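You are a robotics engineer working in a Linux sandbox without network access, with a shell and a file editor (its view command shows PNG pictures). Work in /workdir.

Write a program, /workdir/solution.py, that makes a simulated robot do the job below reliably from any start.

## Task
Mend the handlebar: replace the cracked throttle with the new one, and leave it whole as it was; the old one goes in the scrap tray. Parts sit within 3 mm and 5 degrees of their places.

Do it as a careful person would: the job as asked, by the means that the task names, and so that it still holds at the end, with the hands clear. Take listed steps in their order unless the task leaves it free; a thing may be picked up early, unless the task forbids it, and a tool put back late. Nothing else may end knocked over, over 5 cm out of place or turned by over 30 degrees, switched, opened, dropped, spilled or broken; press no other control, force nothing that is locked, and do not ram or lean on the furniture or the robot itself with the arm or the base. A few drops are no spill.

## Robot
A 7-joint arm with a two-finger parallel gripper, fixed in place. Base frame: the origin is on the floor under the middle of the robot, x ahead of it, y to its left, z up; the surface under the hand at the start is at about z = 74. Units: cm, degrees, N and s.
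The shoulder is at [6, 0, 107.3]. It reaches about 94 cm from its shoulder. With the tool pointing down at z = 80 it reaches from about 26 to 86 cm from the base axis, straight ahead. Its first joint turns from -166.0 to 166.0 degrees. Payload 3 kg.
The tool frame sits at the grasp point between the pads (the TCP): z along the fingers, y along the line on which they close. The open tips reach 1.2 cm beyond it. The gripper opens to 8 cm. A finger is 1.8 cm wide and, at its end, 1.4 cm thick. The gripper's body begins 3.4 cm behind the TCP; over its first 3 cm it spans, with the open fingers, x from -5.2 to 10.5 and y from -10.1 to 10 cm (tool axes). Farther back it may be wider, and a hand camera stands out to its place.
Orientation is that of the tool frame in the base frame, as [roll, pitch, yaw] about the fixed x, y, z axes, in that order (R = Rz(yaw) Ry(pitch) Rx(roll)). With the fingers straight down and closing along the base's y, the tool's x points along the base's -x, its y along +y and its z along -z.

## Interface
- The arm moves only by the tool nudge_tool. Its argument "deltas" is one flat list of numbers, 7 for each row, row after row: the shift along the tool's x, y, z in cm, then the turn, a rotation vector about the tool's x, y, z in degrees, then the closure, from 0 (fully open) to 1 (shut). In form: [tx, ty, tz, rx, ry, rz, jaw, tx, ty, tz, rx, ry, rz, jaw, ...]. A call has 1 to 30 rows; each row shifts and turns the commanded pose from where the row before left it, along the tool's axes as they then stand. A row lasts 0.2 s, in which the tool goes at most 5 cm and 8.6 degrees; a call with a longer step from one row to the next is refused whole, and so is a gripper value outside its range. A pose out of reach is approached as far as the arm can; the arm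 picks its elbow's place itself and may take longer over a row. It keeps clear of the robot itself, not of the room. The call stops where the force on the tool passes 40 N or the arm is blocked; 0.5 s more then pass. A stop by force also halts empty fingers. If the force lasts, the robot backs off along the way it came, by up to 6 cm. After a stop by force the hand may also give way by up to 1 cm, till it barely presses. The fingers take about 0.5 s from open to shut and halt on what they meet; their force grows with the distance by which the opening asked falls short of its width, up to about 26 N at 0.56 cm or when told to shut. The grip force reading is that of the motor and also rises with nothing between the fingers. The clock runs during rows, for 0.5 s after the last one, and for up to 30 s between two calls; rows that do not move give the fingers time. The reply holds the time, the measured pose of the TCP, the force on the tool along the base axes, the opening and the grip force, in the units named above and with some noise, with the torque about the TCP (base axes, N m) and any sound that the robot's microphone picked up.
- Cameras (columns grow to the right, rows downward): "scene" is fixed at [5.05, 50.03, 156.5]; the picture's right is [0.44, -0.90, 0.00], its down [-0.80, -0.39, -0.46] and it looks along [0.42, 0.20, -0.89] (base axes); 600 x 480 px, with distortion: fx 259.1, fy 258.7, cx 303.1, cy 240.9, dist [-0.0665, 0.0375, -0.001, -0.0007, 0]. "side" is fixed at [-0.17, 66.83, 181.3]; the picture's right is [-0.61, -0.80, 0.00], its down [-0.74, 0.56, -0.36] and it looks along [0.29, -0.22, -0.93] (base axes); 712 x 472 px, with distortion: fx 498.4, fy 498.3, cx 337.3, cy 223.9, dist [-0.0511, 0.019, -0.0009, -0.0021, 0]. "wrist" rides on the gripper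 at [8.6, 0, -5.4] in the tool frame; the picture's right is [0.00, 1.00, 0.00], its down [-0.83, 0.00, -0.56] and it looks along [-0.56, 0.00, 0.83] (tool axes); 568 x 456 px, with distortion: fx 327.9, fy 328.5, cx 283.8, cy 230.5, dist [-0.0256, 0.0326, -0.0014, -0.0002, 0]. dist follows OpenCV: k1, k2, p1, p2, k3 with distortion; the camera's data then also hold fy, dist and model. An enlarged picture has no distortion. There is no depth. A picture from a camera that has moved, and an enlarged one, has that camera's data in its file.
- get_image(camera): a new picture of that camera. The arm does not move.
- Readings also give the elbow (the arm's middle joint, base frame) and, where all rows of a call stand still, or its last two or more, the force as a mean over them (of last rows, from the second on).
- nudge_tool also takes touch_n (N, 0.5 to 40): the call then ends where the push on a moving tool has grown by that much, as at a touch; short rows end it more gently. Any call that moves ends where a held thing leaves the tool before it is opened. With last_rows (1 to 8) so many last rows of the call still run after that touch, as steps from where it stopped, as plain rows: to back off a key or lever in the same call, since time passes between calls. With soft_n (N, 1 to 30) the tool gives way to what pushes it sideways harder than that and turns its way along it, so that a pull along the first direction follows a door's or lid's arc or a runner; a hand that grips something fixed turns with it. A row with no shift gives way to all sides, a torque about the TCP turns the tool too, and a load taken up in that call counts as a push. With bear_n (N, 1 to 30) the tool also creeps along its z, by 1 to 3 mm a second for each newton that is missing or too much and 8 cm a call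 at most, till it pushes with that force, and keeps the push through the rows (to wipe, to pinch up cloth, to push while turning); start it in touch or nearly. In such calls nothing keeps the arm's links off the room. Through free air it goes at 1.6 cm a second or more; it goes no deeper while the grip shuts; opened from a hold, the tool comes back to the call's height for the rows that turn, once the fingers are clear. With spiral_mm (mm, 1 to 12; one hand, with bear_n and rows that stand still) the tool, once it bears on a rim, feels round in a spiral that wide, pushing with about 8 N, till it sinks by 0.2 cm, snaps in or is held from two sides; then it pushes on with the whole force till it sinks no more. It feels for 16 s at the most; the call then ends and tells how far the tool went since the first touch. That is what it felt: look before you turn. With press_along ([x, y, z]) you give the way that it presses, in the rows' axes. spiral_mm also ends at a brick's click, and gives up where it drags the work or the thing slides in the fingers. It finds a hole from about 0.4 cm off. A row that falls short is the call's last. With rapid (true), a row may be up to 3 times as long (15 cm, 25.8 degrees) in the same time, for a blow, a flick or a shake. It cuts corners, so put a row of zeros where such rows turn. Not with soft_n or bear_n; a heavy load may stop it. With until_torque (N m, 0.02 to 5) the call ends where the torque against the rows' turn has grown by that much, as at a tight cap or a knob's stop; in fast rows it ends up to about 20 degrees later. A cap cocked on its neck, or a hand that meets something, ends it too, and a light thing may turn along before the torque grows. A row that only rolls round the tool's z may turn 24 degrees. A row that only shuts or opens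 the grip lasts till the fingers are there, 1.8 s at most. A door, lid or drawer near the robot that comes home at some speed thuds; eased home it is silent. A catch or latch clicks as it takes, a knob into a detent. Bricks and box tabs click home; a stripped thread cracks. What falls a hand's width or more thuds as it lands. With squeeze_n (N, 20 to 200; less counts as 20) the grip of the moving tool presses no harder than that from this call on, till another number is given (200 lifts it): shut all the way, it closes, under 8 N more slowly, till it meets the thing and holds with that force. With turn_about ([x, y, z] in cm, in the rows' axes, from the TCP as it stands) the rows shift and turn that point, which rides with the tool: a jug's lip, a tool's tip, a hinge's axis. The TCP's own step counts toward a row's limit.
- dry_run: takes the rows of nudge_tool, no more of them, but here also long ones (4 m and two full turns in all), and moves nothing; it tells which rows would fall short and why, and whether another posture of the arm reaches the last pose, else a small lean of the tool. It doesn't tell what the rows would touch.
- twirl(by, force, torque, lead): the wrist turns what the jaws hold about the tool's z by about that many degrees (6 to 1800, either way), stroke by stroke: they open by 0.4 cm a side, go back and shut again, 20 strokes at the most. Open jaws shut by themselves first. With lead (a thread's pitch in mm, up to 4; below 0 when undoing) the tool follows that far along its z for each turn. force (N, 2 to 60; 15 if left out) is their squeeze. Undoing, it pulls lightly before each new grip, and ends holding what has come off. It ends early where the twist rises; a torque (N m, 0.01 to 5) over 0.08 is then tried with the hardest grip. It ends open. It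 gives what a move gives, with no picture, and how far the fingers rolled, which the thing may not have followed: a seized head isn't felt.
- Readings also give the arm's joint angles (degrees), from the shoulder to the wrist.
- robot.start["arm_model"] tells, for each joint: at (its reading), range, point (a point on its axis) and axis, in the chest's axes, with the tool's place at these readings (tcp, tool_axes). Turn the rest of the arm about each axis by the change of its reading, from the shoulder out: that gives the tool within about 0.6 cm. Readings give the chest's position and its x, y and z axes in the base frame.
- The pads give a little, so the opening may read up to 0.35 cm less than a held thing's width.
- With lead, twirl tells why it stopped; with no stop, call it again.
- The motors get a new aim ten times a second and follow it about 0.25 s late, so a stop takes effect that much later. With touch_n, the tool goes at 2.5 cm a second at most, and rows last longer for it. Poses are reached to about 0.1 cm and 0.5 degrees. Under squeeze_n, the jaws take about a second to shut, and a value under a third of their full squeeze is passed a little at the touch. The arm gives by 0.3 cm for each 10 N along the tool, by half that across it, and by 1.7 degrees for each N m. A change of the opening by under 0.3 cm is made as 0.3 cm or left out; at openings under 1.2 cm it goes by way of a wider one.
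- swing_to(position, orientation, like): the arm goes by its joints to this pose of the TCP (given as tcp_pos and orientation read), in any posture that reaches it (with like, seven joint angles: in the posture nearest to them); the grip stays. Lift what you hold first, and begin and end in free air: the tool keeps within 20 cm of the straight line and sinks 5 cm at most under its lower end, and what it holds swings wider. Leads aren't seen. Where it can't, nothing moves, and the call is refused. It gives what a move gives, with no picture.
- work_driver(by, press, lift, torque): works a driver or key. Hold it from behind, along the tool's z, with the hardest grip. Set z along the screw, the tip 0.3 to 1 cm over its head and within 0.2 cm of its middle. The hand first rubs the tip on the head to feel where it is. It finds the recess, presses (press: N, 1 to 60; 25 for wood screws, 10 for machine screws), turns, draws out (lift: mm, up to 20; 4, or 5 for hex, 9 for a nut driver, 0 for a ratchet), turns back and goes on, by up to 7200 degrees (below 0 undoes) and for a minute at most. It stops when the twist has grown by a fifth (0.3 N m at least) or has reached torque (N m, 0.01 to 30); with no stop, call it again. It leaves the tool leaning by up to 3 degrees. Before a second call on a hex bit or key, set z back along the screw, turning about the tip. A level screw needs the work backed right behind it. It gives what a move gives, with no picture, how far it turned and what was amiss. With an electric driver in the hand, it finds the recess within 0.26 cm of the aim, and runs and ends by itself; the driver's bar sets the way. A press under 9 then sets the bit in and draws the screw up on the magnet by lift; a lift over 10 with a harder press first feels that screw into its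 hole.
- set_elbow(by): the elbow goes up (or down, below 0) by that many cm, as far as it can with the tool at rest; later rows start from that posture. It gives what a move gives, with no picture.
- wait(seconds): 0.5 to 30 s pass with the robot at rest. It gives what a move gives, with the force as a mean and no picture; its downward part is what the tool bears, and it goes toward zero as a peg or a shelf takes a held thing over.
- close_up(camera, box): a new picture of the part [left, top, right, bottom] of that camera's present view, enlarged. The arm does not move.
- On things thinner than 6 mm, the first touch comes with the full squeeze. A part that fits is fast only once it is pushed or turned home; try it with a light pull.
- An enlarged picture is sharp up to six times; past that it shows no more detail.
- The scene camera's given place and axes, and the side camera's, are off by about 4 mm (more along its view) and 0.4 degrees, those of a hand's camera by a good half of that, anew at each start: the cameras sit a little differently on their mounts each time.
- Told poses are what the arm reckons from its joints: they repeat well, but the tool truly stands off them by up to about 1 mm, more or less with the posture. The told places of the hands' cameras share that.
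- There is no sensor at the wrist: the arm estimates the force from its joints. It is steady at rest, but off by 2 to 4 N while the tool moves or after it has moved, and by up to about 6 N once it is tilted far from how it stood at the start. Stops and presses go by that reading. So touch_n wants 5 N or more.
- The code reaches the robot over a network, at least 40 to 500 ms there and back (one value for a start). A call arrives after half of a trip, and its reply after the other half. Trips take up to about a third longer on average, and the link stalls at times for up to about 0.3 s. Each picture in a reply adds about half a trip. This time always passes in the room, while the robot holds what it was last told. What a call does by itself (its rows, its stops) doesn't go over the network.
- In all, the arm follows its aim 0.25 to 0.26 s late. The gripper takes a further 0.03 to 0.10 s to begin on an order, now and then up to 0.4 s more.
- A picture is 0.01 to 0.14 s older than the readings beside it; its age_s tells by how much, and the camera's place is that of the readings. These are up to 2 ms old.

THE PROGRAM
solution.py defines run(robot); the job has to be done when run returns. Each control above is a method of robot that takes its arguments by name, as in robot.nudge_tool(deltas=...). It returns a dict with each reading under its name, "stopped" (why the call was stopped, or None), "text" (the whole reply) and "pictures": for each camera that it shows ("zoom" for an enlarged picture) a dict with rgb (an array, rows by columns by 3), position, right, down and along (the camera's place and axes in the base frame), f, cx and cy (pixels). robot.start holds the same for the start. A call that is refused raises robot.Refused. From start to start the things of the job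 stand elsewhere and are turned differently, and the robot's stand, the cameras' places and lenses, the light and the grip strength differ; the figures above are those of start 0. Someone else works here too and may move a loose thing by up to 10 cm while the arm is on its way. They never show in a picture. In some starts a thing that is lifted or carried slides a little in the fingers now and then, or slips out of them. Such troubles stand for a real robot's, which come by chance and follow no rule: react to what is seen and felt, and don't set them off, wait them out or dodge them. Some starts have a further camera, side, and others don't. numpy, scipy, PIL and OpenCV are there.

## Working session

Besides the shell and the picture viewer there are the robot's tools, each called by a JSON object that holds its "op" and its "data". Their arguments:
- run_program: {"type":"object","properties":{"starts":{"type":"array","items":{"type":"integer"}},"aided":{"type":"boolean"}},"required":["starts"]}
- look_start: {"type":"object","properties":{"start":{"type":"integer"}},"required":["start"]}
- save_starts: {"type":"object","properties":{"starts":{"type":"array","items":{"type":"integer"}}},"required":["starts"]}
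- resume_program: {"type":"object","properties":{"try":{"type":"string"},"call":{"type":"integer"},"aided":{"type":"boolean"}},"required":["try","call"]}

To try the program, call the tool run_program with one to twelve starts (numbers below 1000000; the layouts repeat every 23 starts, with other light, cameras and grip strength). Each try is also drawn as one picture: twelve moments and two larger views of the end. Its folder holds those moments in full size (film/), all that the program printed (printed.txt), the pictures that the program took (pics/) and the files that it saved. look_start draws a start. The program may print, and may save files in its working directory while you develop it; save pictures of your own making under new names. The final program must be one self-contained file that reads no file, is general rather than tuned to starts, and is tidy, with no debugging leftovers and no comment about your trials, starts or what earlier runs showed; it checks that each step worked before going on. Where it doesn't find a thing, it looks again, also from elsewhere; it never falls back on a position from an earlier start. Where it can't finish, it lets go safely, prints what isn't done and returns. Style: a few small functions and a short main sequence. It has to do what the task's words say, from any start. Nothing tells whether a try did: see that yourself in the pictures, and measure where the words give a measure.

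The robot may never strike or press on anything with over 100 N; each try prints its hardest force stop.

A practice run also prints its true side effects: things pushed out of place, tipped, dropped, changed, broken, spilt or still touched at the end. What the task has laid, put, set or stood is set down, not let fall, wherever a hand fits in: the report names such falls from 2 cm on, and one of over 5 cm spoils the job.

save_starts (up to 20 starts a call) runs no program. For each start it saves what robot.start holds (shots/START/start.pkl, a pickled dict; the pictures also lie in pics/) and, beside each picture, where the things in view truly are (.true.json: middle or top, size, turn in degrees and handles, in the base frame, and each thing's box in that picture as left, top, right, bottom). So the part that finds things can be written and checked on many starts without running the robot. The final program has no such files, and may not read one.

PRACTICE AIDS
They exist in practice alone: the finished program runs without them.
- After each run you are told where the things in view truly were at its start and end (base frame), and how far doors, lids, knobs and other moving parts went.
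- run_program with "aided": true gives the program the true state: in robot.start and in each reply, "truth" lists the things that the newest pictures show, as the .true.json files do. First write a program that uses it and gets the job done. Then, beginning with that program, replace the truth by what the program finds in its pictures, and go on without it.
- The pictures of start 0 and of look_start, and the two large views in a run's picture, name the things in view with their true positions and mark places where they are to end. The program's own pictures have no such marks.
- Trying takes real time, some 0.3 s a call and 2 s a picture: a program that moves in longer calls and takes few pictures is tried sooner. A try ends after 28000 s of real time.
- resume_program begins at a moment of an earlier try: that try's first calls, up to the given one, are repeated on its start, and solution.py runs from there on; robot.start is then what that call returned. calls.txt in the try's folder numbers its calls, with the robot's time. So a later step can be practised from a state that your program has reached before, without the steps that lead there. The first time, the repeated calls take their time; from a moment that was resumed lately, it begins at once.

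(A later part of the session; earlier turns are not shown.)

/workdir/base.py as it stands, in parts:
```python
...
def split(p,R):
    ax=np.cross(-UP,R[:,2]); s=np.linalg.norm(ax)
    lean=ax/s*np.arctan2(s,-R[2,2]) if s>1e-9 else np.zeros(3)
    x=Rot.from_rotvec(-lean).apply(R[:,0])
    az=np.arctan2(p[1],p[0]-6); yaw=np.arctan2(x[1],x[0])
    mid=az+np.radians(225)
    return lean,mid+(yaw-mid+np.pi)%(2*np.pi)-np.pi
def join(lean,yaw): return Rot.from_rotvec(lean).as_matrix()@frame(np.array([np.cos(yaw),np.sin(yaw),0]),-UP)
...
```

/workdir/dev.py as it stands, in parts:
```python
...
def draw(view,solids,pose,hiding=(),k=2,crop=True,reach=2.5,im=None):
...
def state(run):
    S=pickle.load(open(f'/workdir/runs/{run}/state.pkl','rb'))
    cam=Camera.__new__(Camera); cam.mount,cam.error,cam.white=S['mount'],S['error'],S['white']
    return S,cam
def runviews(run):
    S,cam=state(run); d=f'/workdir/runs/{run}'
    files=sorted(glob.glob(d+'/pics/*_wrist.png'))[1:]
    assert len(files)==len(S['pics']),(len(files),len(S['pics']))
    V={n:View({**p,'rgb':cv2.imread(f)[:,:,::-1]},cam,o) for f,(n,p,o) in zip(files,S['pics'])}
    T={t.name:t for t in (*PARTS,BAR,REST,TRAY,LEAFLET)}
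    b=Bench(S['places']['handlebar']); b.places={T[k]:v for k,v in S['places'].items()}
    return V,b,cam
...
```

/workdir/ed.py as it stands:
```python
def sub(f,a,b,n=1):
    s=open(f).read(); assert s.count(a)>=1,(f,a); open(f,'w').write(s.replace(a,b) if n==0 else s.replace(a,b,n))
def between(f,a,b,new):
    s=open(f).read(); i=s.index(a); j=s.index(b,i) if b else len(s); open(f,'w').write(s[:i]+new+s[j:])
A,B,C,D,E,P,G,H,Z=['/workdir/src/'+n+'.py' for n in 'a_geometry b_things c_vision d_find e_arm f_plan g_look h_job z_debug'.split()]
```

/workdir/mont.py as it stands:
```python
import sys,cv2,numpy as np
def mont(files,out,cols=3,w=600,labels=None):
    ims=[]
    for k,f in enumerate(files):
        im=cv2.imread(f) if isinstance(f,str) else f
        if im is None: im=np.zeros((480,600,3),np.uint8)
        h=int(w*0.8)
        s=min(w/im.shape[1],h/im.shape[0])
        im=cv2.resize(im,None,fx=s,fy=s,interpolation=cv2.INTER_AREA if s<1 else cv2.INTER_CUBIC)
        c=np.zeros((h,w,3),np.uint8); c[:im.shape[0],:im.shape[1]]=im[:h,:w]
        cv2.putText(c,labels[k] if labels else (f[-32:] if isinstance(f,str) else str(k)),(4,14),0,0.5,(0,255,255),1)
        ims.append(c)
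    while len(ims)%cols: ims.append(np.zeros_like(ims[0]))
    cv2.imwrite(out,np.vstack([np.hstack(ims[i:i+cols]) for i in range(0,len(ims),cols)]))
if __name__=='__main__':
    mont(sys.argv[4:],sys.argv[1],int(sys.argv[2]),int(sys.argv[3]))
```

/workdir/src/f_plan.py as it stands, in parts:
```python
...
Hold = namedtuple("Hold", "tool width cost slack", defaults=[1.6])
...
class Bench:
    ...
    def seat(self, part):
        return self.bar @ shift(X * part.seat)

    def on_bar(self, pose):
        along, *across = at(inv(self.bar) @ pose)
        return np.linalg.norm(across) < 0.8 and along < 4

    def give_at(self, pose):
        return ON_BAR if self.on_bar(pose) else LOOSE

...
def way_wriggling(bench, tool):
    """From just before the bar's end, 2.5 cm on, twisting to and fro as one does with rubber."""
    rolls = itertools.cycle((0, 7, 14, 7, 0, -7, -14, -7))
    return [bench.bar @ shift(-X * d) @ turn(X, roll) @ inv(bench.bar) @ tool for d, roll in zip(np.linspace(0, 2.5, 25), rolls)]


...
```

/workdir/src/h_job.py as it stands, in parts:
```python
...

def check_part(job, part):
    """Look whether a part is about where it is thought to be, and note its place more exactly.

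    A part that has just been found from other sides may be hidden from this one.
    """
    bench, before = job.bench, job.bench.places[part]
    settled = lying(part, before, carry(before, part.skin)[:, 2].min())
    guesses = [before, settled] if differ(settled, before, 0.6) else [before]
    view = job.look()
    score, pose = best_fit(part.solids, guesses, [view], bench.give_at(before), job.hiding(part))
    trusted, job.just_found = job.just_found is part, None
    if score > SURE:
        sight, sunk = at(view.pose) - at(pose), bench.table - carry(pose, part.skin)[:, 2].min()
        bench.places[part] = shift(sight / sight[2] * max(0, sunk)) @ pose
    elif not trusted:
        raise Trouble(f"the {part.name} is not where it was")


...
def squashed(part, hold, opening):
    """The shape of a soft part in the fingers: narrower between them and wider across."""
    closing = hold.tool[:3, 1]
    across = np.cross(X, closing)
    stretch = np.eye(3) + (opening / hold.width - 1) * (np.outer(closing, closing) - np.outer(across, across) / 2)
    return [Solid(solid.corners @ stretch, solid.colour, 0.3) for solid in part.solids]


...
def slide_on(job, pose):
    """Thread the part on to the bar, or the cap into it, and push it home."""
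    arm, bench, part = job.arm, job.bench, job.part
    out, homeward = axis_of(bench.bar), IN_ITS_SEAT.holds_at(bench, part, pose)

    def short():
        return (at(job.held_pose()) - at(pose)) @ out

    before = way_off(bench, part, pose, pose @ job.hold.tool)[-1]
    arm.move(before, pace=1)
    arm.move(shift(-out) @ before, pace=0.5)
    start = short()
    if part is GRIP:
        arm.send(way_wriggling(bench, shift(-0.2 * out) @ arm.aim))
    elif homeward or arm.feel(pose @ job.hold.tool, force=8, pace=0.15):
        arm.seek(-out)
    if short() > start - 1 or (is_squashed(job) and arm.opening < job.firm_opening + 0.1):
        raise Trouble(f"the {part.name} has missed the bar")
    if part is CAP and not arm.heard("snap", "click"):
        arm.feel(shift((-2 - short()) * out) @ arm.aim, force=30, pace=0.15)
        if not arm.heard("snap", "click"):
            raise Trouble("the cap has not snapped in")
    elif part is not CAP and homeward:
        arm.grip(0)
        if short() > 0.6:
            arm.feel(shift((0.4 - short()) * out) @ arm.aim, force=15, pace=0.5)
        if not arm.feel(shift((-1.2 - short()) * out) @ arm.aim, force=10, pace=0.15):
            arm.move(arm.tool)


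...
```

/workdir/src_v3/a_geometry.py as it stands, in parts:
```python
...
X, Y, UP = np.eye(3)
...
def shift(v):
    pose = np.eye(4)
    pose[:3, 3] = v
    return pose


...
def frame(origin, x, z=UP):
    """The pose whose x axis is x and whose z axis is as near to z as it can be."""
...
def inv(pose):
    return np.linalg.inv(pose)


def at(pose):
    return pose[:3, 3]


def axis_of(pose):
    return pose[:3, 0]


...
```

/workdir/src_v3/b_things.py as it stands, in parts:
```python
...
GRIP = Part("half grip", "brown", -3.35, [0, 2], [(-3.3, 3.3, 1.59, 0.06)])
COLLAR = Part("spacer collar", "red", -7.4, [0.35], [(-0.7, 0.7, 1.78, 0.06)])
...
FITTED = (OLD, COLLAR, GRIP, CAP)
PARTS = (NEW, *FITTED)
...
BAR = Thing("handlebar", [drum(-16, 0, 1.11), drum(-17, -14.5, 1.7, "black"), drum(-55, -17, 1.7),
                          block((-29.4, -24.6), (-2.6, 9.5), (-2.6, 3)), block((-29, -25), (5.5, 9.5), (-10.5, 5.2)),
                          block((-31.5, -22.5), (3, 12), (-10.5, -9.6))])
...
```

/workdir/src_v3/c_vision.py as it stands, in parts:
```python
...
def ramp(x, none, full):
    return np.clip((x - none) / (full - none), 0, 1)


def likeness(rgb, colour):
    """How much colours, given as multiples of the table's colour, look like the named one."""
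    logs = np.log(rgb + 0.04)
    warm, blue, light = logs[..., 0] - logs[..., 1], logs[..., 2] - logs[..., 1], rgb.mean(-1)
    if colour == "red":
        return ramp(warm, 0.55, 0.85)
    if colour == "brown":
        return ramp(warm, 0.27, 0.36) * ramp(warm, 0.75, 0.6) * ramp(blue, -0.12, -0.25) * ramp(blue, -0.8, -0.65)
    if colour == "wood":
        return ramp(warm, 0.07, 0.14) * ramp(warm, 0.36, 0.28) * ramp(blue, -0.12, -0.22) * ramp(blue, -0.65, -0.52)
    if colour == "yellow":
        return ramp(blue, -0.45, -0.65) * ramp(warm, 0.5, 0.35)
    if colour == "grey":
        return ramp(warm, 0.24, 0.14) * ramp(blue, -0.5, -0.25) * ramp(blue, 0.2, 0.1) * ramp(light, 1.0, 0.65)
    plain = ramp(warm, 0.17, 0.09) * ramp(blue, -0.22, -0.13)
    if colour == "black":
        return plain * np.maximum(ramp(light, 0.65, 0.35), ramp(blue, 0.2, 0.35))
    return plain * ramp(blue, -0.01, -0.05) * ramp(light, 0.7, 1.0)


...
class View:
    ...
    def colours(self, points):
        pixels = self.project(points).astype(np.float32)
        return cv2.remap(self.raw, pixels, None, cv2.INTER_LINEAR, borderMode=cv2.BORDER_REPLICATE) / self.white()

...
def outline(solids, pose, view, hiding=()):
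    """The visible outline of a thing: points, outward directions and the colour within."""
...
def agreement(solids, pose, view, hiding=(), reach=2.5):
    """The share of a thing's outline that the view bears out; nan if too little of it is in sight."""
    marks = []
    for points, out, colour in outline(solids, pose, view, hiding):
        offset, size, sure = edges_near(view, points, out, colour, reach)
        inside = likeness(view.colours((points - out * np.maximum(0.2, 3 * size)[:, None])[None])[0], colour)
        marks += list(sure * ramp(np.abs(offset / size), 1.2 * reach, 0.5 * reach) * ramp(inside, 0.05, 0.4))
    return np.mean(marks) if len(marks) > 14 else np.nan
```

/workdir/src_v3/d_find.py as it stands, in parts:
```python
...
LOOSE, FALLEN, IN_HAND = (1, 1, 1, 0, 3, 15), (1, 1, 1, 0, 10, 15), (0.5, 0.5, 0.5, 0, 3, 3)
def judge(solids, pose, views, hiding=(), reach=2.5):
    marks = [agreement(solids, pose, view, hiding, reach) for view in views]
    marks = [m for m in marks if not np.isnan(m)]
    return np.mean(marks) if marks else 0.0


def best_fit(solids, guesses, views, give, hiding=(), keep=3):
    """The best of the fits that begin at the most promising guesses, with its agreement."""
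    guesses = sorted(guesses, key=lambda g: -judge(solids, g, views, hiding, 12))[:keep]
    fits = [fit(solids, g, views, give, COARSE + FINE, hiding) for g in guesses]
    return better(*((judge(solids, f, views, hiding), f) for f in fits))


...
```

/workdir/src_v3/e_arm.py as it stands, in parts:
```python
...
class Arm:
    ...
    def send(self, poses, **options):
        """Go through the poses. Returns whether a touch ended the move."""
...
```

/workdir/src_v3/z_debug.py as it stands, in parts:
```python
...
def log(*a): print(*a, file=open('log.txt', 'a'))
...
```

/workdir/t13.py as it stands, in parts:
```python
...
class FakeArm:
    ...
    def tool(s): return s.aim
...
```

```bash
cd /workdir && sed -n 30,50p dev.py; grep -n "#14[0-9]" runs/035_start45/log.txt | head -3 | cut -c1-100; ls runs/035_start45/pics | grep wrist.png | tr '\n' ' '
```

```text
import json
def pic(f):
    d=json.load(open(f[:-4]+'.json')); p={k:(np.array(v) if isinstance(v,list) else v) for k,v in d.items()}
    p['rgb']=cv2.imread(f)[:,:,::-1]; return p
def state(run):
    S=pickle.load(open(f'/workdir/runs/{run}/state.pkl','rb'))
    cam=Camera.__new__(Camera); cam.mount,cam.error,cam.white=S['mount'],S['error'],S['white']
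    return S,cam
def runviews(run):
    S,cam=state(run); d=f'/workdir/runs/{run}'
    files=sorted(glob.glob(d+'/pics/*_wrist.png'))[1:]
    assert len(files)==len(S['pics']),(len(files),len(S['pics']))
    V={n:View({**p,'rgb':cv2.imread(f)[:,:,::-1]},cam,o) for f,(n,p,o) in zip(files,S['pics'])}
    T={t.name:t for t in (*PARTS,BAR,REST,TRAY,LEAFLET)}
    b=Bench(S['places']['handlebar']); b.places={T[k]:v for k,v in S['places'].items()}
    return V,b,cam
def norm(v): return np.clip(v.raw[:,:,::-1]/v.white()[::-1]*140,0,255).astype(np.uint8)
182:  #140 327s tcp [ 5.09 -5.62  6.22] err [-0.02  0.02 -0.02] F [-0.  2. -0.] op 5.12 0.0 q [ 13. 
183:  #141 330s tcp [ 6.54 -0.7  -1.28] err [-0.04  0.08  0.04] F [ 0.  1. -1.] op 5.12 0.1 q [  10.
186:  #143 333s tcp [ 6.14 -0.42 -3.7 ] err [ 0.04  0.03 -0.02] F [-1. -0. -0.] op 5.12 0.1 q [  10.
000_wrist.png 003_wrist.png 006_wrist.png 008_wrist.png 011_wrist.png 014_wrist.png 016_wrist.png 019_wrist.png 021_wrist.png 024_wrist.png 029_wrist.png 038_wrist.png 046_wrist.png 050_wrist.png 060_wrist.png 068_wrist.png 071_wrist.png 081_wrist.png 088_wrist.png 092_wrist.png 103_wrist.png 110_wrist.png 113_wrist.png 122_wrist.png 129_wrist.png 132_wrist.png 139_wrist.png 149_wrist.png 153_wrist.png 164_wrist.png 166_wrist.png 169_wrist.png 171_wrist.png 173_wrist.png 177_wrist.png 183_wrist.png 185_wrist.png 195_wrist.png 199_wrist.png 201_wrist.png 203_wrist.png 205_wrist.png 208_wrist.png 211_wrist.png 217_wrist.png 227_wrist.png 230_wrist.png 240_wrist.png 250_wrist.png 253_wrist.png 261_wrist.png 267_wrist.png 270_wrist.png 272_wrist.png 275_wrist.png 277_wrist.png 280_wrist.png 
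```

```bash
cd /workdir && cat > t19.py <<'EOF'
from dev import *
V,b,cam=runviews('035_start45')
ims=[];labs=[]
for n,op in ((148,3.5),):
    v=V[n]
    for name,ax,p in (('true',[0.985,0,-0.17],[-0.40,0,0.6]),('found',[0.99,0,0.16],[-0.44,-0.02,0.73])):
        pose=v.tool@frame(p,np.array(ax,float))
        s0=judge(COLLAR.solids,pose,[v]); ims.append(draw(v,COLLAR.solids,pose,k=4)); labs.append('%s %.2f'%(name,s0))
        s,f=best_fit(COLLAR.solids,[pose],[v],IN_HAND); h=inv(v.tool)@f; print(name,s0,s,at(h),axis_of(h)); ims.append(draw(v,COLLAR.solids,f,k=4)); labs.append('fit %.2f'%s)
    for a in range(-30,31,5):
        pose=v.tool@frame([-0.42,0,0.62],np.array([np.cos(np.radians(a)),0,np.sin(np.radians(a))]))
        s,f=best_fit(COLLAR.solids,[pose],[v],IN_HAND); h=inv(v.tool)@f; print(a,'%.2f'%s,at(h),axis_of(h))
mont(ims,'m1.png',2,500,labs)
EOF
python3 t19.py
```

```text
true 0.38226269472922597 0.6475866943742572 [-0.47  0.02  0.52] [ 0.99  0.01 -0.16]
found 0.8911661045486424 0.9261495718339674 [-0.42  0.01  0.7 ] [0.99 0.   0.15]
-30 0.81 [-0.65  0.01  0.71] [ 0.87  0.   -0.5 ]
-25 0.85 [-0.64  0.01  0.67] [ 0.91  0.   -0.42]
-20 0.66 [-0.58  0.    0.56] [ 0.94 -0.   -0.34]
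-15 0.65 [-0.56  0.01  0.57] [ 0.97  0.01 -0.26]
-10 0.65 [-0.48  0.01  0.53] [ 0.99  0.   -0.17]
-5 0.68 [-0.65  0.01  0.76] [ 1.   -0.   -0.08]
0 0.85 [-0.69  0.01  0.87] [1.   0.   0.01]
5 0.90 [-0.51 -0.01  0.76] [1.   0.   0.09]
10 0.92 [-0.39  0.01  0.68] [0.99 0.   0.17]
15 0.78 [-0.31  0.01  0.61] [0.97 0.   0.24]
20 0.65 [-0.27  0.03  0.55] [ 0.94 -0.01  0.33]
25 0.58 [-0.22  0.01  0.48] [0.91 0.   0.41]
30 0.52 [-0.21  0.02  0.49] [ 0.87 -0.    0.49]
```

View /workdir/m1.png

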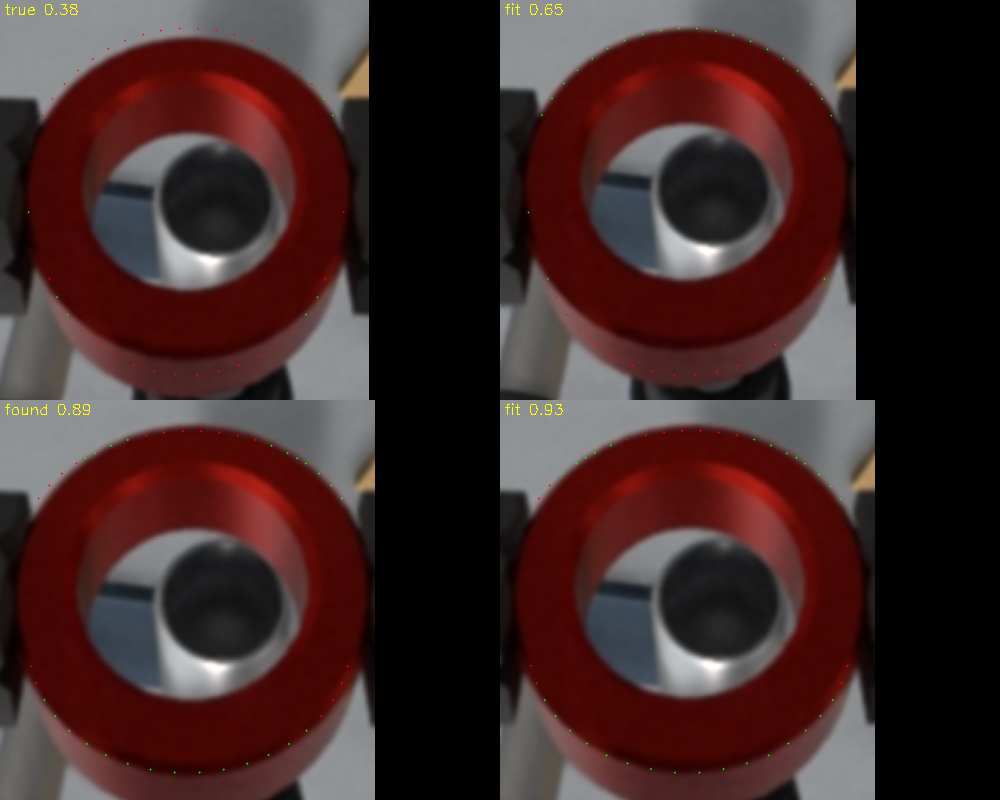

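```bash
cd /workdir && cat > t20.py <<'EOF'
# regression of in-hand fits
from dev import *
import re,sys
T={t.name:t for t in PARTS}
def num(s): return np.array([float(x) for x in s.split()])
def holds_of(run):
    L=open(f'runs/{run}/log.txt').read().split('\n'); n=0; out=[]; tr=None
    for i,l in enumerate(L):
        m=re.match(r'  #(\d+) ',l)
        if m: n=int(m[1])
        m=re.match(r' +true in tool \[(.*?)\] \S+ (\S+)',l)
        if m: tr=(num(m[1]),m[2])
        m=re.match(r'    held (.*) in tool \[(.*?)\] ax \[(.*?)\].*score (\S+)',l)
        if m and tr: out.append((n+1,T[m[1]],num(m[2]),num(m[3]),float(m[4]),tr)); tr=None
    return out
if __name__=='__main__':
  for d in sorted(glob.glob('runs/03[25]_*')):
    run=os.path.basename(d); V,b,cam=runviews(run)
    for n,part,p,ax,s,tr in holds_of(run):
        if part is COLLAR and n in V:
            v=V[n]; pose=v.tool@frame(p,ax); s2,f=best_fit(part.solids,[pose],[v],IN_HAND); h=inv(v.tool)@f
            cols=np.vstack([v.colours((P-o*0.12)[None])[0] for P,o,c in outline(part.solids,f,v)]); lg=np.log(cols+0.04); w=lg[:,0]-lg[:,1]; bl=lg[:,2]-lg[:,1]; k=np.argsort(w)[len(w)//8]
            print(run,n,'%.2f %.2f'%(s,s2),at(h)-tr[0],'%.2f'%(axis_of(h)[2]),'warm %.2f blue %.2f light %.2f'%(w[k],bl[k],cols[k].mean()))
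EOF
python3 t20.py
```

```text
032_start32 58 0.92 0.92 [ 0.09  0.03 -0.18] 0.00 warm 0.59 blue -0.03 light 0.48
032_start32 106 0.87 0.87 [ 0.05  0.04 -0.13] 0.00 warm 0.48 blue -0.01 light 0.33
032_start33 58 0.89 0.89 [-0.02  0.1  -0.08] 0.00 warm 0.63 blue -0.01 light 0.56
032_start33 122 0.89 0.88 [-0.02  0.08 -0.08] 0.01 warm 0.55 blue -0.04 light 0.55
032_start34 58 0.93 0.92 [ 0.02 -0.11 -0.15] 0.01 warm 0.60 blue -0.00 light 0.49
032_start34 152 0.87 0.87 [ 0.02 -0.08 -0.11] 0.00 warm 0.52 blue 0.01 light 0.51
032_start35 58 0.93 0.92 [ 0.02 -0.04 -0.13] 0.00 warm 0.60 blue -0.12 light 0.63
032_start35 108 0.84 0.83 [ 0.08 -0.   -0.16] 0.00 warm 0.50 blue -0.10 light 0.57
032_start36 60 0.89 0.89 [ 0.03 -0.05 -0.04] 0.00 warm 0.61 blue -0.02 light 0.83
032_start36 124 0.88 0.88 [-0.02  0.04 -0.15] 0.00 warm 0.52 blue -0.02 light 0.99
032_start37 58 0.94 0.94 [-0.03 -0.1  -0.06] 0.00 warm 0.61 blue 0.02 light 0.44
032_start37 122 0.91 0.91 [-0.1  -0.15 -0.02] 0.00 warm 0.57 blue -0.02 light 0.67
032_start38 58 0.92 0.92 [-0.03 -0.11 -0.14] -0.00 warm 0.58 blue 0.02 light 0.42
032_start38 107 0.90 0.91 [ 0.03 -0.08 -0.19] -0.00 warm 0.57 blue -0.01 light 0.44
032_start39 60 0.93 0.93 [-0.16 -0.05 -0.15] -0.01 warm 0.59 blue -0.00 light 0.55
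032_start39 124 0.92 0.92 [-0.06  0.03 -0.09] 0.00 warm 0.59 blue -0.01 light 0.87
032_start40 64 0.92 0.92 [ 0.06  0.01 -0.07] -0.00 warm 0.56 blue -0.01 light 0.56
032_start41 58 0.93 0.94 [-0.07 -0.   -0.11] -0.00 warm 0.57 blue -0.02 light 0.59
032_start41 107 0.91 0.91 [-0.02  0.07 -0.06] 0.00 warm 0.57 blue -0.02 light 0.56
032_start42 60 0.93 0.93 [ 0.09  0.04 -0.14] -0.00 warm 0.56 blue -0.03 light 0.42
032_start42 109 0.83 0.83 [ 0.09  0.05 -0.11] -0.00 warm 0.49 blue -0.06 light 0.39
032_start43 64 0.85 0.85 [ 0.12  0.05 -0.33] 0.00 warm 0.54 blue 0.01 light 0.51
032_start43 113 0.80 0.79 [ 0.11 -0.03 -0.25] -0.00 warm 0.50 blue -0.13 light 0.34
035_start15 69 0.93 0.93 [-0.02 -0.11 -0.19] 0.01 warm 0.58 blue 0.02 light 0.55
035_start15 122 0.92 0.92 [-0.01 -0.05 -0.16] 0.01 warm 0.59 blue -0.03 light 0.76
035_start20 67 0.90 0.91 [ 0.1   0.02 -0.2 ] -0.01 warm 0.56 blue 0.03 light 0.49
035_start20 119 0.87 0.87 [ 0.05  0.06 -0.15] 0.00 warm 0.54 blue -0.00 light 0.74
035_start31 61 0.89 0.88 [ 0.02  0.08 -0.15] -0.00 warm 0.57 blue -0.02 light 0.44
035_start31 144 0.85 0.85 [-0.01  0.04 -0.09] 0.00 warm 0.58 blue 0.00 light 0.47
035_start40 67 0.92 0.92 [ 0.03  0.05 -0.09] -0.00 warm 0.54 blue -0.01 light 0.56
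035_start40 120 0.93 0.93 [ 0.06 -0.04 -0.03] -0.00 warm 0.60 blue -0.15 light 0.50
035_start44 61 0.96 0.96 [-0.01  0.05 -0.18] -0.00 warm 0.62 blue -0.06 light 0.54
035_start44 114 0.87 0.87 [ 0.04 -0.   -0.11] 0.00 warm 0.53 blue -0.04 light 0.63
035_start45 61 0.90 0.89 [ 0.1   0.   -0.22] -0.00 warm 0.64 blue -0.03 light 0.62
035_start45 148 0.92 0.93 [-0.05  0.02  0.15] 0.15 warm 1.72 blue -0.18 light 0.19
035_start45 150 0.94 0.94 [0.05 0.02 0.15] 0.15 warm 1.64 blue -0.25 light 0.27
035_start45 179 0.78 0.76 [ 0.06 -0.07  0.07] 0.03 warm 0.56 blue -0.01 light 0.48
035_start46 58 0.92 0.92 [ 0.   -0.09 -0.11] 0.00 warm 0.57 blue -0.02 light 0.55
035_start46 127 0.84 0.84 [ 0.   -0.08 -0.18] 0.01 warm 0.52 blue -0.14 light 0.47
035_start47 60 0.90 0.91 [ 0.01 -0.09 -0.27] -0.01 warm 0.58 blue 0.02 light 0.45
035_start47 113 0.89 0.88 [ 0.06 -0.01 -0.21] 0.00 warm 0.57 blue -0.03 light 0.50
035_start48 61 0.85 0.85 [ 0.1   0.05 -0.06] -0.00 warm 0.61 blue -0.02 light 0.78
035_start48 112 0.85 0.85 [ 0.06  0.07 -0.05] 0.01 warm 0.45 blue 0.00 light 0.50
035_start49 66 0.89 0.89 [ 0.08  0.05 -0.14] 0.00 warm 0.57 blue -0.03 light 0.49
035_start49 132 0.91 0.91 [ 0.06  0.06 -0.2 ] 0.00 warm 0.57 blue -0.20 light 0.37
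035_start50 59 0.88 0.88 [-0.06 -0.02 -0.21] 0.00 warm 0.62 blue -0.04 light 0.71
035_start50 128 0.87 0.87 [ 0.05 -0.08 -0.16] 0.01 warm 0.57 blue -0.17 light 0.48
035_start9 61 0.89 0.90 [-0.05  0.03 -0.12] -0.00 warm 0.60 blue 0.00 light 0.39
035_start9 113 0.85 0.85 [-0.02  0.05 -0.12] 0.01 warm 0.53 blue -0.01 light 0.46
```

```bash
cd /workdir && cat > t21.py <<'EOF'
from t20 import *
R=[]
for d in sorted(glob.glob('runs/03[25]_*')):
    run=os.path.basename(d); V,b,cam=runviews(run)
    for n,part,p,ax,s,tr in holds_of(run):
        if part is GRIP and n in V:
            v=V[n]; f=v.tool@frame(p,ax)
            cols=np.vstack([v.colours((P-o*k)[None])[0] for P,o,c in outline(part.solids,f,v) for k in (0.3,0.6,1.0)]); lg=np.log(cols+0.04); w=lg[:,0]-lg[:,1]; bl=lg[:,2]-lg[:,1]
            R.append(np.percentile(w+np.minimum(bl,0),[10,50,90,98]))
R=np.array(R); print(R.min(0),np.median(R,0),R.max(0))
EOF
python3 t21.py; python3 - <<'EOF'
from ed import *
sub(C,"return ramp(warm, 0.55, 0.85)","return ramp(warm + blue.clip(max=0), 0.25, 0.5)")
EOF
python3 t20.py | cut -c1-70 | awk 'NR%2==0 || /start45/'
```

```text
[-0.08 -0.02  0.04  0.07] [-0.04  0.02  0.09  0.15] [0.   0.06 0.19 0.49]
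032_start32 106 0.87 0.96 [ 0.05  0.04 -0.12] 0.00 warm 0.48 blue -0.0
032_start33 122 0.89 0.98 [-0.    0.08 -0.09] 0.02 warm 0.55 blue -0.0
032_start34 152 0.87 1.00 [ 0.02 -0.09 -0.12] 0.00 warm 0.52 blue 0.01
032_start35 108 0.84 0.95 [ 0.08 -0.   -0.16] 0.00 warm 0.50 blue -0.0
032_start36 124 0.88 1.00 [-0.02  0.04 -0.15] 0.00 warm 0.52 blue -0.0
032_start37 122 0.91 0.97 [-0.1  -0.15 -0.02] 0.00 warm 0.57 blue -0.0
032_start38 107 0.90 0.97 [ 0.03 -0.08 -0.19] -0.00 warm 0.57 blue -0.
032_start39 124 0.92 1.00 [-0.06  0.03 -0.09] 0.00 warm 0.60 blue -0.1
032_start41 58 0.93 0.99 [-0.07 -0.   -0.12] 0.00 warm 0.57 blue -0.02
032_start42 60 0.93 0.99 [ 0.09  0.04 -0.14] -0.00 warm 0.56 blue -0.0
032_start43 64 0.85 0.94 [ 0.12  0.05 -0.33] 0.00 warm 0.54 blue 0.01 
035_start15 69 0.93 0.98 [-0.02 -0.11 -0.19] 0.01 warm 0.58 blue 0.02 
035_start20 67 0.90 0.98 [ 0.1   0.02 -0.2 ] -0.01 warm 0.56 blue 0.03
035_start31 61 0.89 0.94 [ 0.02  0.08 -0.15] -0.00 warm 0.57 blue -0.0
035_start40 67 0.92 0.99 [ 0.03  0.05 -0.09] -0.00 warm 0.54 blue -0.0
035_start44 61 0.96 0.98 [-0.01  0.05 -0.18] -0.00 warm 0.62 blue -0.0
035_start45 61 0.90 0.94 [ 0.1   0.01 -0.22] -0.00 warm 0.64 blue -0.0
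035_start45 148 0.92 0.93 [-0.04  0.02  0.15] 0.15 warm 1.72 blue -0.1
035_start45 150 0.94 0.93 [0.05 0.02 0.16] 0.15 warm 1.65 blue -0.33 l
035_start45 179 0.78 0.82 [ 0.16  0.08 -0.18] -0.01 warm 0.48 blue -0.
035_start46 58 0.92 0.95 [ 0.   -0.08 -0.11] 0.00 warm 0.57 blue -0.02
035_start47 60 0.90 0.95 [ 0.01 -0.09 -0.27] -0.01 warm 0.58 blue 0.02
035_start48 61 0.85 0.98 [ 0.1   0.05 -0.06] -0.00 warm 0.61 blue -0.0
035_start49 66 0.89 0.94 [ 0.08  0.05 -0.14] 0.00 warm 0.57 blue -0.03
035_start50 59 0.88 0.97 [-0.06 -0.02 -0.21] 0.00 warm 0.62 blue -0.04
035_start9 61 0.89 0.95 [-0.05  0.03 -0.12] -0.00 warm 0.59 blue 0.00 
```

```bash
cd /workdir && cat > t22.py <<'EOF'
# scores at the logged poses, before/after a change
from t20 import *
import collections
def seen_of(run):
    L=open(f'runs/{run}/log.txt').read().split('\n'); n=0; out=[]
    for i,l in enumerate(L):
        m=re.match(r'  #(\d+) ',l)
        if m: n=int(m[1])
        m=re.match(r'    seen (.*) \[(.*?)\] ax\[(.*?)\] score (\S+)',l)
        if m and L[i-1].startswith('check_part'): out.append((n+1,T[m[1]],num(m[2]),num(m[3]),float(m[4])))
    return out
R=collections.defaultdict(list)
for d in sorted(glob.glob('runs/035_*')):
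    run=os.path.basename(d); V,b,cam=runviews(run)
    for n,part,p,ax,s,tr in holds_of(run):
        if n in V:
            v=V[n]; sol=part.solids
            if part is GRIP: continue
            R['held '+part.name].append((best_fit(sol,[v.tool@frame(p,ax)],[v],IN_HAND)[0],run,n))
    for n,part,p,ax,s in seen_of(run):
        if n in V:
            pose=b.bar@frame(p,ax); on=b.on_bar(pose)
            hid=[(BAR.solids,b.bar)]+[(q.solids,b.seat(q)) for q in FITTED if q.seat<part.seat]
            R[('bar ' if on else 'loose ')+part.name].append((best_fit(part.solids,[pose],[V[n]],b.give_at(pose),hid)[0],run,n))
for k in sorted(R): a=np.array([r[0] for r in R[k]]); print('%-26s'%k,len(a),np.percentile(a,[0,10,50]),min(R[k])[1:])
EOF
export OMP_NUM_THREADS=1; python3 t22.py > o1.txt; python3 - <<'EOF'
from ed import *
sub(C,'''        inside = likeness(view.colours((points - out * np.maximum(0.2, 3 * size)[:, None])[None])[0], colour)
        marks += list(sure * ramp(np.abs(offset / size), 1.2 * reach, 0.5 * reach) * ramp(inside, 0.05, 0.4))
''','''        step = out * np.maximum(0.2, 3 * size)[:, None]
        inside, outside = likeness(view.colours(np.array([points - step, points + step])), colour)
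        borne_out = ramp(inside, 0.05, 0.4) * (1 - ramp(outside, 0.6, 1.4))
        marks += list(sure * ramp(np.abs(offset / size), 1.2 * reach, 0.5 * reach) * borne_out)
''')
EOF
python3 t22.py > o2.txt; paste o1.txt <(cut -c27- o2.txt); python3 t19.py | head -2
```

```text
bar bar end cap            24 [0.92 0.94 0.96] ('035_start50', 22)	 24 [0.9  0.93 0.96] ('035_start9', 22)
bar cracked throttle       12 [0.8  0.82 0.9 ] ('035_start50', 68)	 12 [0.77 0.77 0.82] ('035_start50', 68)
bar half grip              28 [0.68 0.73 0.81] ('035_start31', 173)	 28 [0.68 0.73 0.81] ('035_start31', 173)
bar new throttle           12 [0.86 0.9  0.92] ('035_start50', 118)	 12 [0.85 0.9  0.91] ('035_start50', 118)
bar spacer collar          25 [0.67 0.93 0.95] ('035_start45', 173)	 25 [0.63 0.93 0.95] ('035_start45', 173)
held bar end cap           24 [0.79 0.81 0.99] ('035_start50', 197)	 24 [0.79 0.8  0.97] ('035_start46', 165)
held cracked throttle      12 [0.71 0.73 0.86] ('035_start48', 77)	 12 [0.64 0.68 0.81] ('035_start48', 77)
held new throttle          16 [0.93 0.94 0.98] ('035_start50', 109)	 16 [0.93 0.94 0.98] ('035_start50', 109)
held spacer collar         26 [0.82 0.94 0.97] ('035_start45', 179)	 26 [0.82 0.89 0.97] ('035_start45', 179)
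loose bar end cap          24 [0.82 0.83 0.85] ('035_start40', 152)	 24 [0.82 0.83 0.85] ('035_start40', 152)
loose cracked throttle     11 [0.68 0.75 0.88] ('035_start9', 83)	 11 [0.68 0.75 0.88] ('035_start9', 83)
loose half grip            24 [0.85 0.87 0.96] ('035_start31', 155)	 24 [0.85 0.87 0.96] ('035_start31', 155)
loose new throttle         21 [0.8  0.81 0.94] ('035_start49', 104)	 21 [0.76 0.79 0.94] ('035_start49', 104)
loose spacer collar        25 [0.71 0.8  0.9 ] ('035_start46', 121)	 25 [0.71 0.8  0.9 ] ('035_start46', 121)
true 0.38026652698005947 0.9366622623196221 [-0.26  0.03  0.3 ] [ 0.98  0.   -0.17]
found 0.7952156470340936 0.8340979382699849 [-0.41  0.01  0.7 ] [0.99 0.   0.15]
```

```bash
cd /workdir && python3 - <<'EOF'
from ed import *
sub(C,'(1 - ramp(outside, 0.6, 1.4))','(1 - ramp(outside, 0.6, 1.4) * (colour != "grey"))')
EOF
cat > t23.py <<'EOF'
import re,glob,numpy as np,sys
np.set_printoptions(precision=2,suppress=True,linewidth=200)
num=lambda s:np.array([float(x) for x in s.split()])
for d in sorted(glob.glob('runs/'+sys.argv[1])):
    L=open(d+'/log.txt').read().split('\n')
    e=[num(m[2])-num(m[1])*[0,1,1] for l in L for m in [re.match(r'    seen (?:bar end cap|half grip) \[(.*?)\].*truth err \[(.*?)\]',l)] if m][:1]
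    cam=re.search(r'cam \[(.*?)\] \[(.*?)\]','\n'.join(L))
    for i,l in enumerate(L):
        m=re.match(r'    held half grip in tool \[(.*?)\] ax \[(.*?)\].*score (\S+) truth err \[(.*?)\]',l)
        if m and L[i+1].startswith('slide_on'):
            tr=re.search(r'\] (\S+) (\S+)',L[i-1]); w=L[i+4]; op=re.search(r'F \[(.*?)\] op (\S+) (\S+)',w)
            print(d[5:],'net',(num(m[4])-e[0])[1:],'bar',e[0][1:],'ax',num(m[2]),'tilt',tr[2],'sc',m[3],'cam',num(cam[1]),op[2],op[3],'MISS' if 'missed' in L[i+5] else '')
EOF
python3 t23.py '03[25]_*'
```

```text
032_start32 net [-0.01  0.04] bar [-0.01  0.02] ax [1.   0.   0.03] tilt 92 sc 0.89 cam [0.31 0.17 0.17] 3.1 20.2 
032_start33 net [0.01 0.1 ] bar [-0.05 -0.07] ax [ 1.   -0.    0.01] tilt 91 sc 0.78 cam [ 0.18 -0.04 -0.24] 3.09 17.5 
032_start33 net [ 0.06 -0.01] bar [-0.05 -0.07] ax [0.98 0.   0.18] tilt 91 sc 0.96 cam [ 0.18 -0.04 -0.24] 3.1 31.2 
032_start34 net [0.03 0.09] bar [-0.05  0.02] ax [1.   0.01 0.02] tilt 92 sc 0.82 cam [-0.13  0.17  0.31] 3.1 22.3 
032_start35 net [-0.02  0.18] bar [0.1  0.02] ax [1.   0.   0.02] tilt 91 sc 0.82 cam [0.23 0.07 0.19] 3.1 17.3 
032_start36 net [0.03 0.02] bar [-0.09 -0.02] ax [ 0.93  0.01 -0.36] tilt 91 sc 0.91 cam [ 0.1  -0.01 -0.45] 3.12 23.4 
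032_start36 net [-0.04  0.1 ] bar [-0.09 -0.02] ax [1.   0.01 0.01] tilt 91 sc 0.87 cam [ 0.1  -0.01 -0.45] 3.04 42.6 
032_start37 net [0.   0.16] bar [ 0.01 -0.05] ax [ 1.   -0.    0.01] tilt 91 sc 0.89 cam [-0.07 -0.04 -0.24] 3.1 20.4 
032_start37 net [0.06 0.07] bar [ 0.01 -0.05] ax [ 1.   -0.    0.01] tilt 91 sc 0.97 cam [-0.07 -0.04 -0.24] 3.07 36.0 
032_start38 net [-0.03  0.12] bar [0.   0.07] ax [ 1.   -0.    0.02] tilt 92 sc 0.95 cam [-0.1   0.15 -0.28] 3.12 14.2 
032_start39 net [0.09 0.19] bar [0.03 0.02] ax [1.   0.01 0.02] tilt 92 sc 0.90 cam [ 0.11  0.3  -0.31] 3.09 18.0 
032_start39 net [0.01 0.04] bar [0.03 0.02] ax [ 1.   -0.01  0.02] tilt 92 sc 0.94 cam [ 0.11  0.3  -0.31] 3.06 42.2 
032_start41 net [-0.05  0.14] bar [ 0.   -0.03] ax [ 1.   -0.    0.01] tilt 91 sc 0.97 cam [-0.17 -0.   -0.18] 3.1 20.1 
032_start41 net [-0.1   0.06] bar [ 0.   -0.03] ax [ 1.   -0.01  0.02] tilt 92 sc 0.99 cam [-0.17 -0.   -0.18] 3.07 41.0 
032_start42 net [-0.05  0.07] bar [-0.02  0.09] ax [ 1.   -0.01  0.02] tilt 92 sc 0.87 cam [-0.17 -0.11  0.03] 3.1 14.3 
032_start43 net [-0.09  0.02] bar [0.03 0.21] ax [1.   0.01 0.02] tilt 91 sc 0.41 cam [0.26 0.07 0.05] 3.12 13.6 
035_start15 net [-0.03  0.12] bar [0.03 0.02] ax [1.   0.   0.02] tilt 92 sc 0.89 cam [0.03 0.19 0.05] 3.1 23.2 
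035_start20 net [-0.06  0.02] bar [-0.02  0.06] ax [ 1.   -0.   -0.01] tilt 90 sc 0.73 cam [-0.11  0.2  -0.61] 3.1 16.7 
035_start31 net [0.07 0.16] bar [-0.03 -0.01] ax [1.   0.01 0.03] tilt 92 sc 0.90 cam [ 0.19 -0.08  0.16] 3.12 16.4 
035_start31 net [0.04 0.1 ] bar [-0.03 -0.01] ax [1.   0.02 0.08] tilt 96 sc 0.94 cam [ 0.19 -0.08  0.16] 3.12 25.2 
035_start40 net [0.05 0.15] bar [-0.05 -0.08] ax [1.   0.   0.02] tilt 91 sc 0.94 cam [ 0.02 -0.12 -0.28] 3.1 17.3 
035_start44 net [0.   0.16] bar [0.05 0.04] ax [ 1.   -0.    0.02] tilt 92 sc 0.82 cam [ 0.09  0.13 -0.24] 3.1 18.7 
035_start45 net [0.02 0.06] bar [0.02 0.13] ax [ 1.   -0.    0.01] tilt 91 sc 0.84 cam [ 0.12  0.11 -0.21] 3.11 14.2 
035_start46 net [-0.04  0.15] bar [0.05 0.  ] ax [1.   0.01 0.02] tilt 91 sc 0.89 cam [0.06 0.16 0.28] 3.11 11.8 
035_start47 net [ 0.02 -0.01] bar [0.06 0.09] ax [ 1.   -0.    0.01] tilt 92 sc 0.96 cam [0.32 0.14 0.1 ] 3.12 17.9 
035_start48 net [-0.07  0.11] bar [-0.05  0.02] ax [1.   0.   0.02] tilt 92 sc 0.81 cam [ 0.03 -0.03 -0.  ] 3.13 23.1 
035_start48 net [-0.09  0.06] bar [-0.05  0.02] ax [1.   0.01 0.05] tilt 95 sc 0.85 cam [ 0.03 -0.03 -0.  ] 3.09 41.5 
035_start49 net [0.   0.15] bar [0.03 0.08] ax [1.   0.   0.02] tilt 92 sc 0.92 cam [ 0.14 -0.11  0.1 ] 3.12 17.0 
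035_start50 net [-0.06  0.1 ] bar [0.07 0.04] ax [ 1.   -0.    0.03] tilt 93 sc 0.89 cam [ 0.27 -0.08 -0.66] 2.81 4.3 MISS
035_start50 net [-0.05  0.11] bar [0.07 0.04] ax [ 1.  0. -0.] tilt 90 sc 0.81 cam [ 0.27 -0.08 -0.66] 3.08 21.4 
035_start9 net [-0.02  0.13] bar [-0.02  0.01] ax [ 1.   -0.    0.01] tilt 91 sc 0.74 cam [0.08 0.21 0.1 ] 3.09 19.9 
```

```bash
cd /workdir && cat > t24.py <<'EOF'
from t20 import *
ims=[];labs=[];R=[]
for d in sorted(glob.glob('runs/03[25]_*')):
    run=os.path.basename(d); V,b,cam=runviews(run); S,_=state(run); ops={n:o for n,p,o in S['pics']}
    for n,part,p,ax,s,tr in holds_of(run):
        if part is GRIP and n in V and ops[n]<3.0:
            v=V[n]; h=frame(p,ax); hold=Hold(inv(h),GRIP.width,0); sol=squashed(GRIP,hold,ops[n])
            s2,f=best_fit(sol,[v.tool@h],[v],IN_HAND); R.append((s2,run,n,draw(v,sol,f,k=3),at(inv(v.tool)@f)-tr[0]))
R.sort(key=lambda r:r[0]); print(np.array([r[0] for r in R])); E=np.array([r[4] for r in R]); print(E.mean(0),E.std(0))
mont([r[3] for r in R[:3]]+[R[-1][3]],'m1.png',2,500,['%.2f %s'%r[:2] for r in R[:3]+R[-1:]])
EOF
python3 t24.py; python3 - <<'EOF'
import re,glob,numpy as np,collections
np.set_printoptions(precision=2,suppress=True)
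num=lambda s:np.array([float(x) for x in s.split()])
R=collections.defaultdict(list)
for d in sorted(glob.glob('/workdir/runs/03[25]_*')):
    L=open(d+'/log.txt').read().split('\n')
    e=[num(m[2])-num(m[1])*[0,1,1] for l in L for m in [re.match(r'    seen (?:bar end cap|half grip) \[(.*?)\].*truth err \[(.*?)\]',l)] if m][:1]
    for i,l in enumerate(L):
        m=re.match(r'    held (.*) in tool \[(.*?)\] ax \[(.*?)\].*score (\S+) truth err \[(.*?)\]',l)
        if m and L[i+1].startswith('slide_on'): R[m[1]].append(num(m[5])-e[0])
for k,v in R.items(): v=np.array(v); print(k,len(v),v.mean(0),v.std(0),v.min(0),v.max(0))
EOF
```

```text
[0.66 0.73 0.74 0.78 0.8  0.81 0.82 0.82 0.84 0.84 0.88 0.89 0.89 0.89 0.89 0.9  0.9  0.92 0.92 0.93 0.94 0.95 0.96 0.96 0.96]
[-0.06 -0.01 -0.13] [0.07 0.04 0.08]
new throttle 24 [-0.05 -0.01  0.  ] [0.05 0.06 0.06] [-0.17 -0.13 -0.12] [0.04 0.11 0.13]
spacer collar 24 [ 0.06 -0.01  0.08] [0.04 0.06 0.1 ] [-0.02 -0.13 -0.27] [0.18 0.07 0.17]
half grip 31 [ 0.   -0.01  0.1 ] [0.06 0.05 0.05] [-0.21 -0.1  -0.01] [0.15 0.09 0.19]
bar end cap 23 [ 0.07 -0.02  0.12] [0.05 0.04 0.04] [-0.01 -0.09  0.04] [0.17 0.06 0.2 ]
```

View /workdir/m1.png

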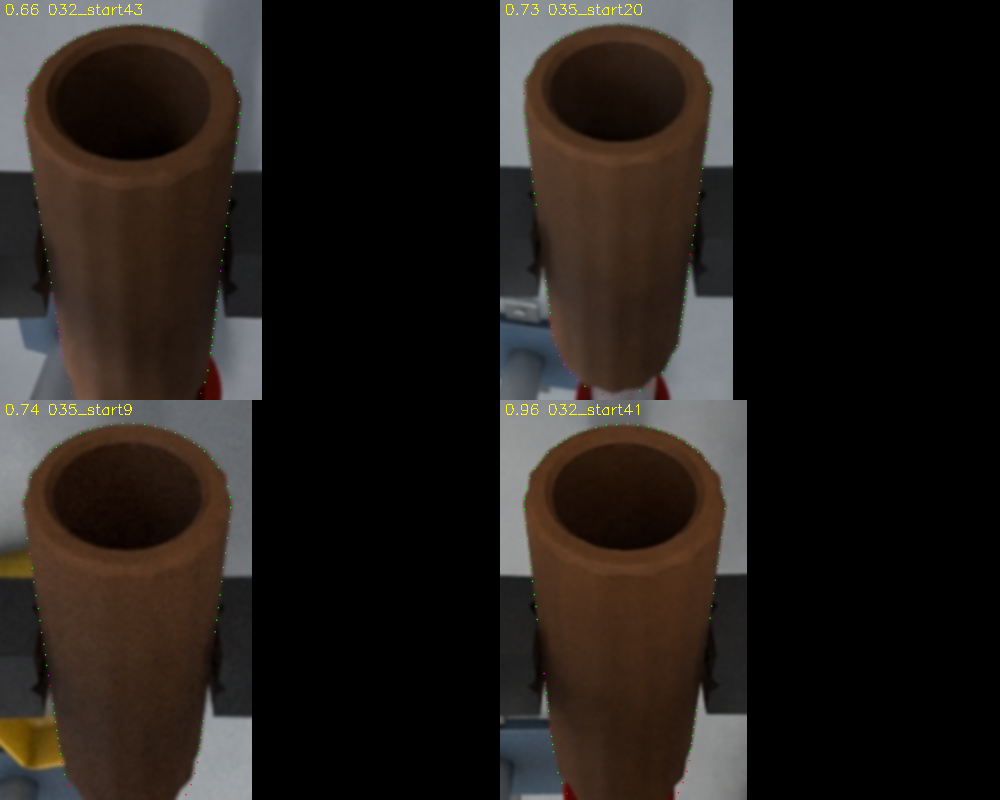

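```bash
cd /workdir && python3 - <<'EOF'
from ed import *
sub(H,"arm.send(way_wriggling(bench, shift(-0.2 * out) @ arm.aim))","arm.send(way_wriggling(bench, shift(DROOP * UP - 0.2 * out) @ arm.aim))")
sub(H,"def check_part(job, part):","DROOP = 0.1\n\n\ndef check_part(job, part):")
from mont import mont
p='runs/035_start44/pics/'
mont([p+f'{n:03d}_wrist.png' for n in (21,91,101,108,111,207)],'m1.png',3,480)
EOF
```

```text
(no output)
```

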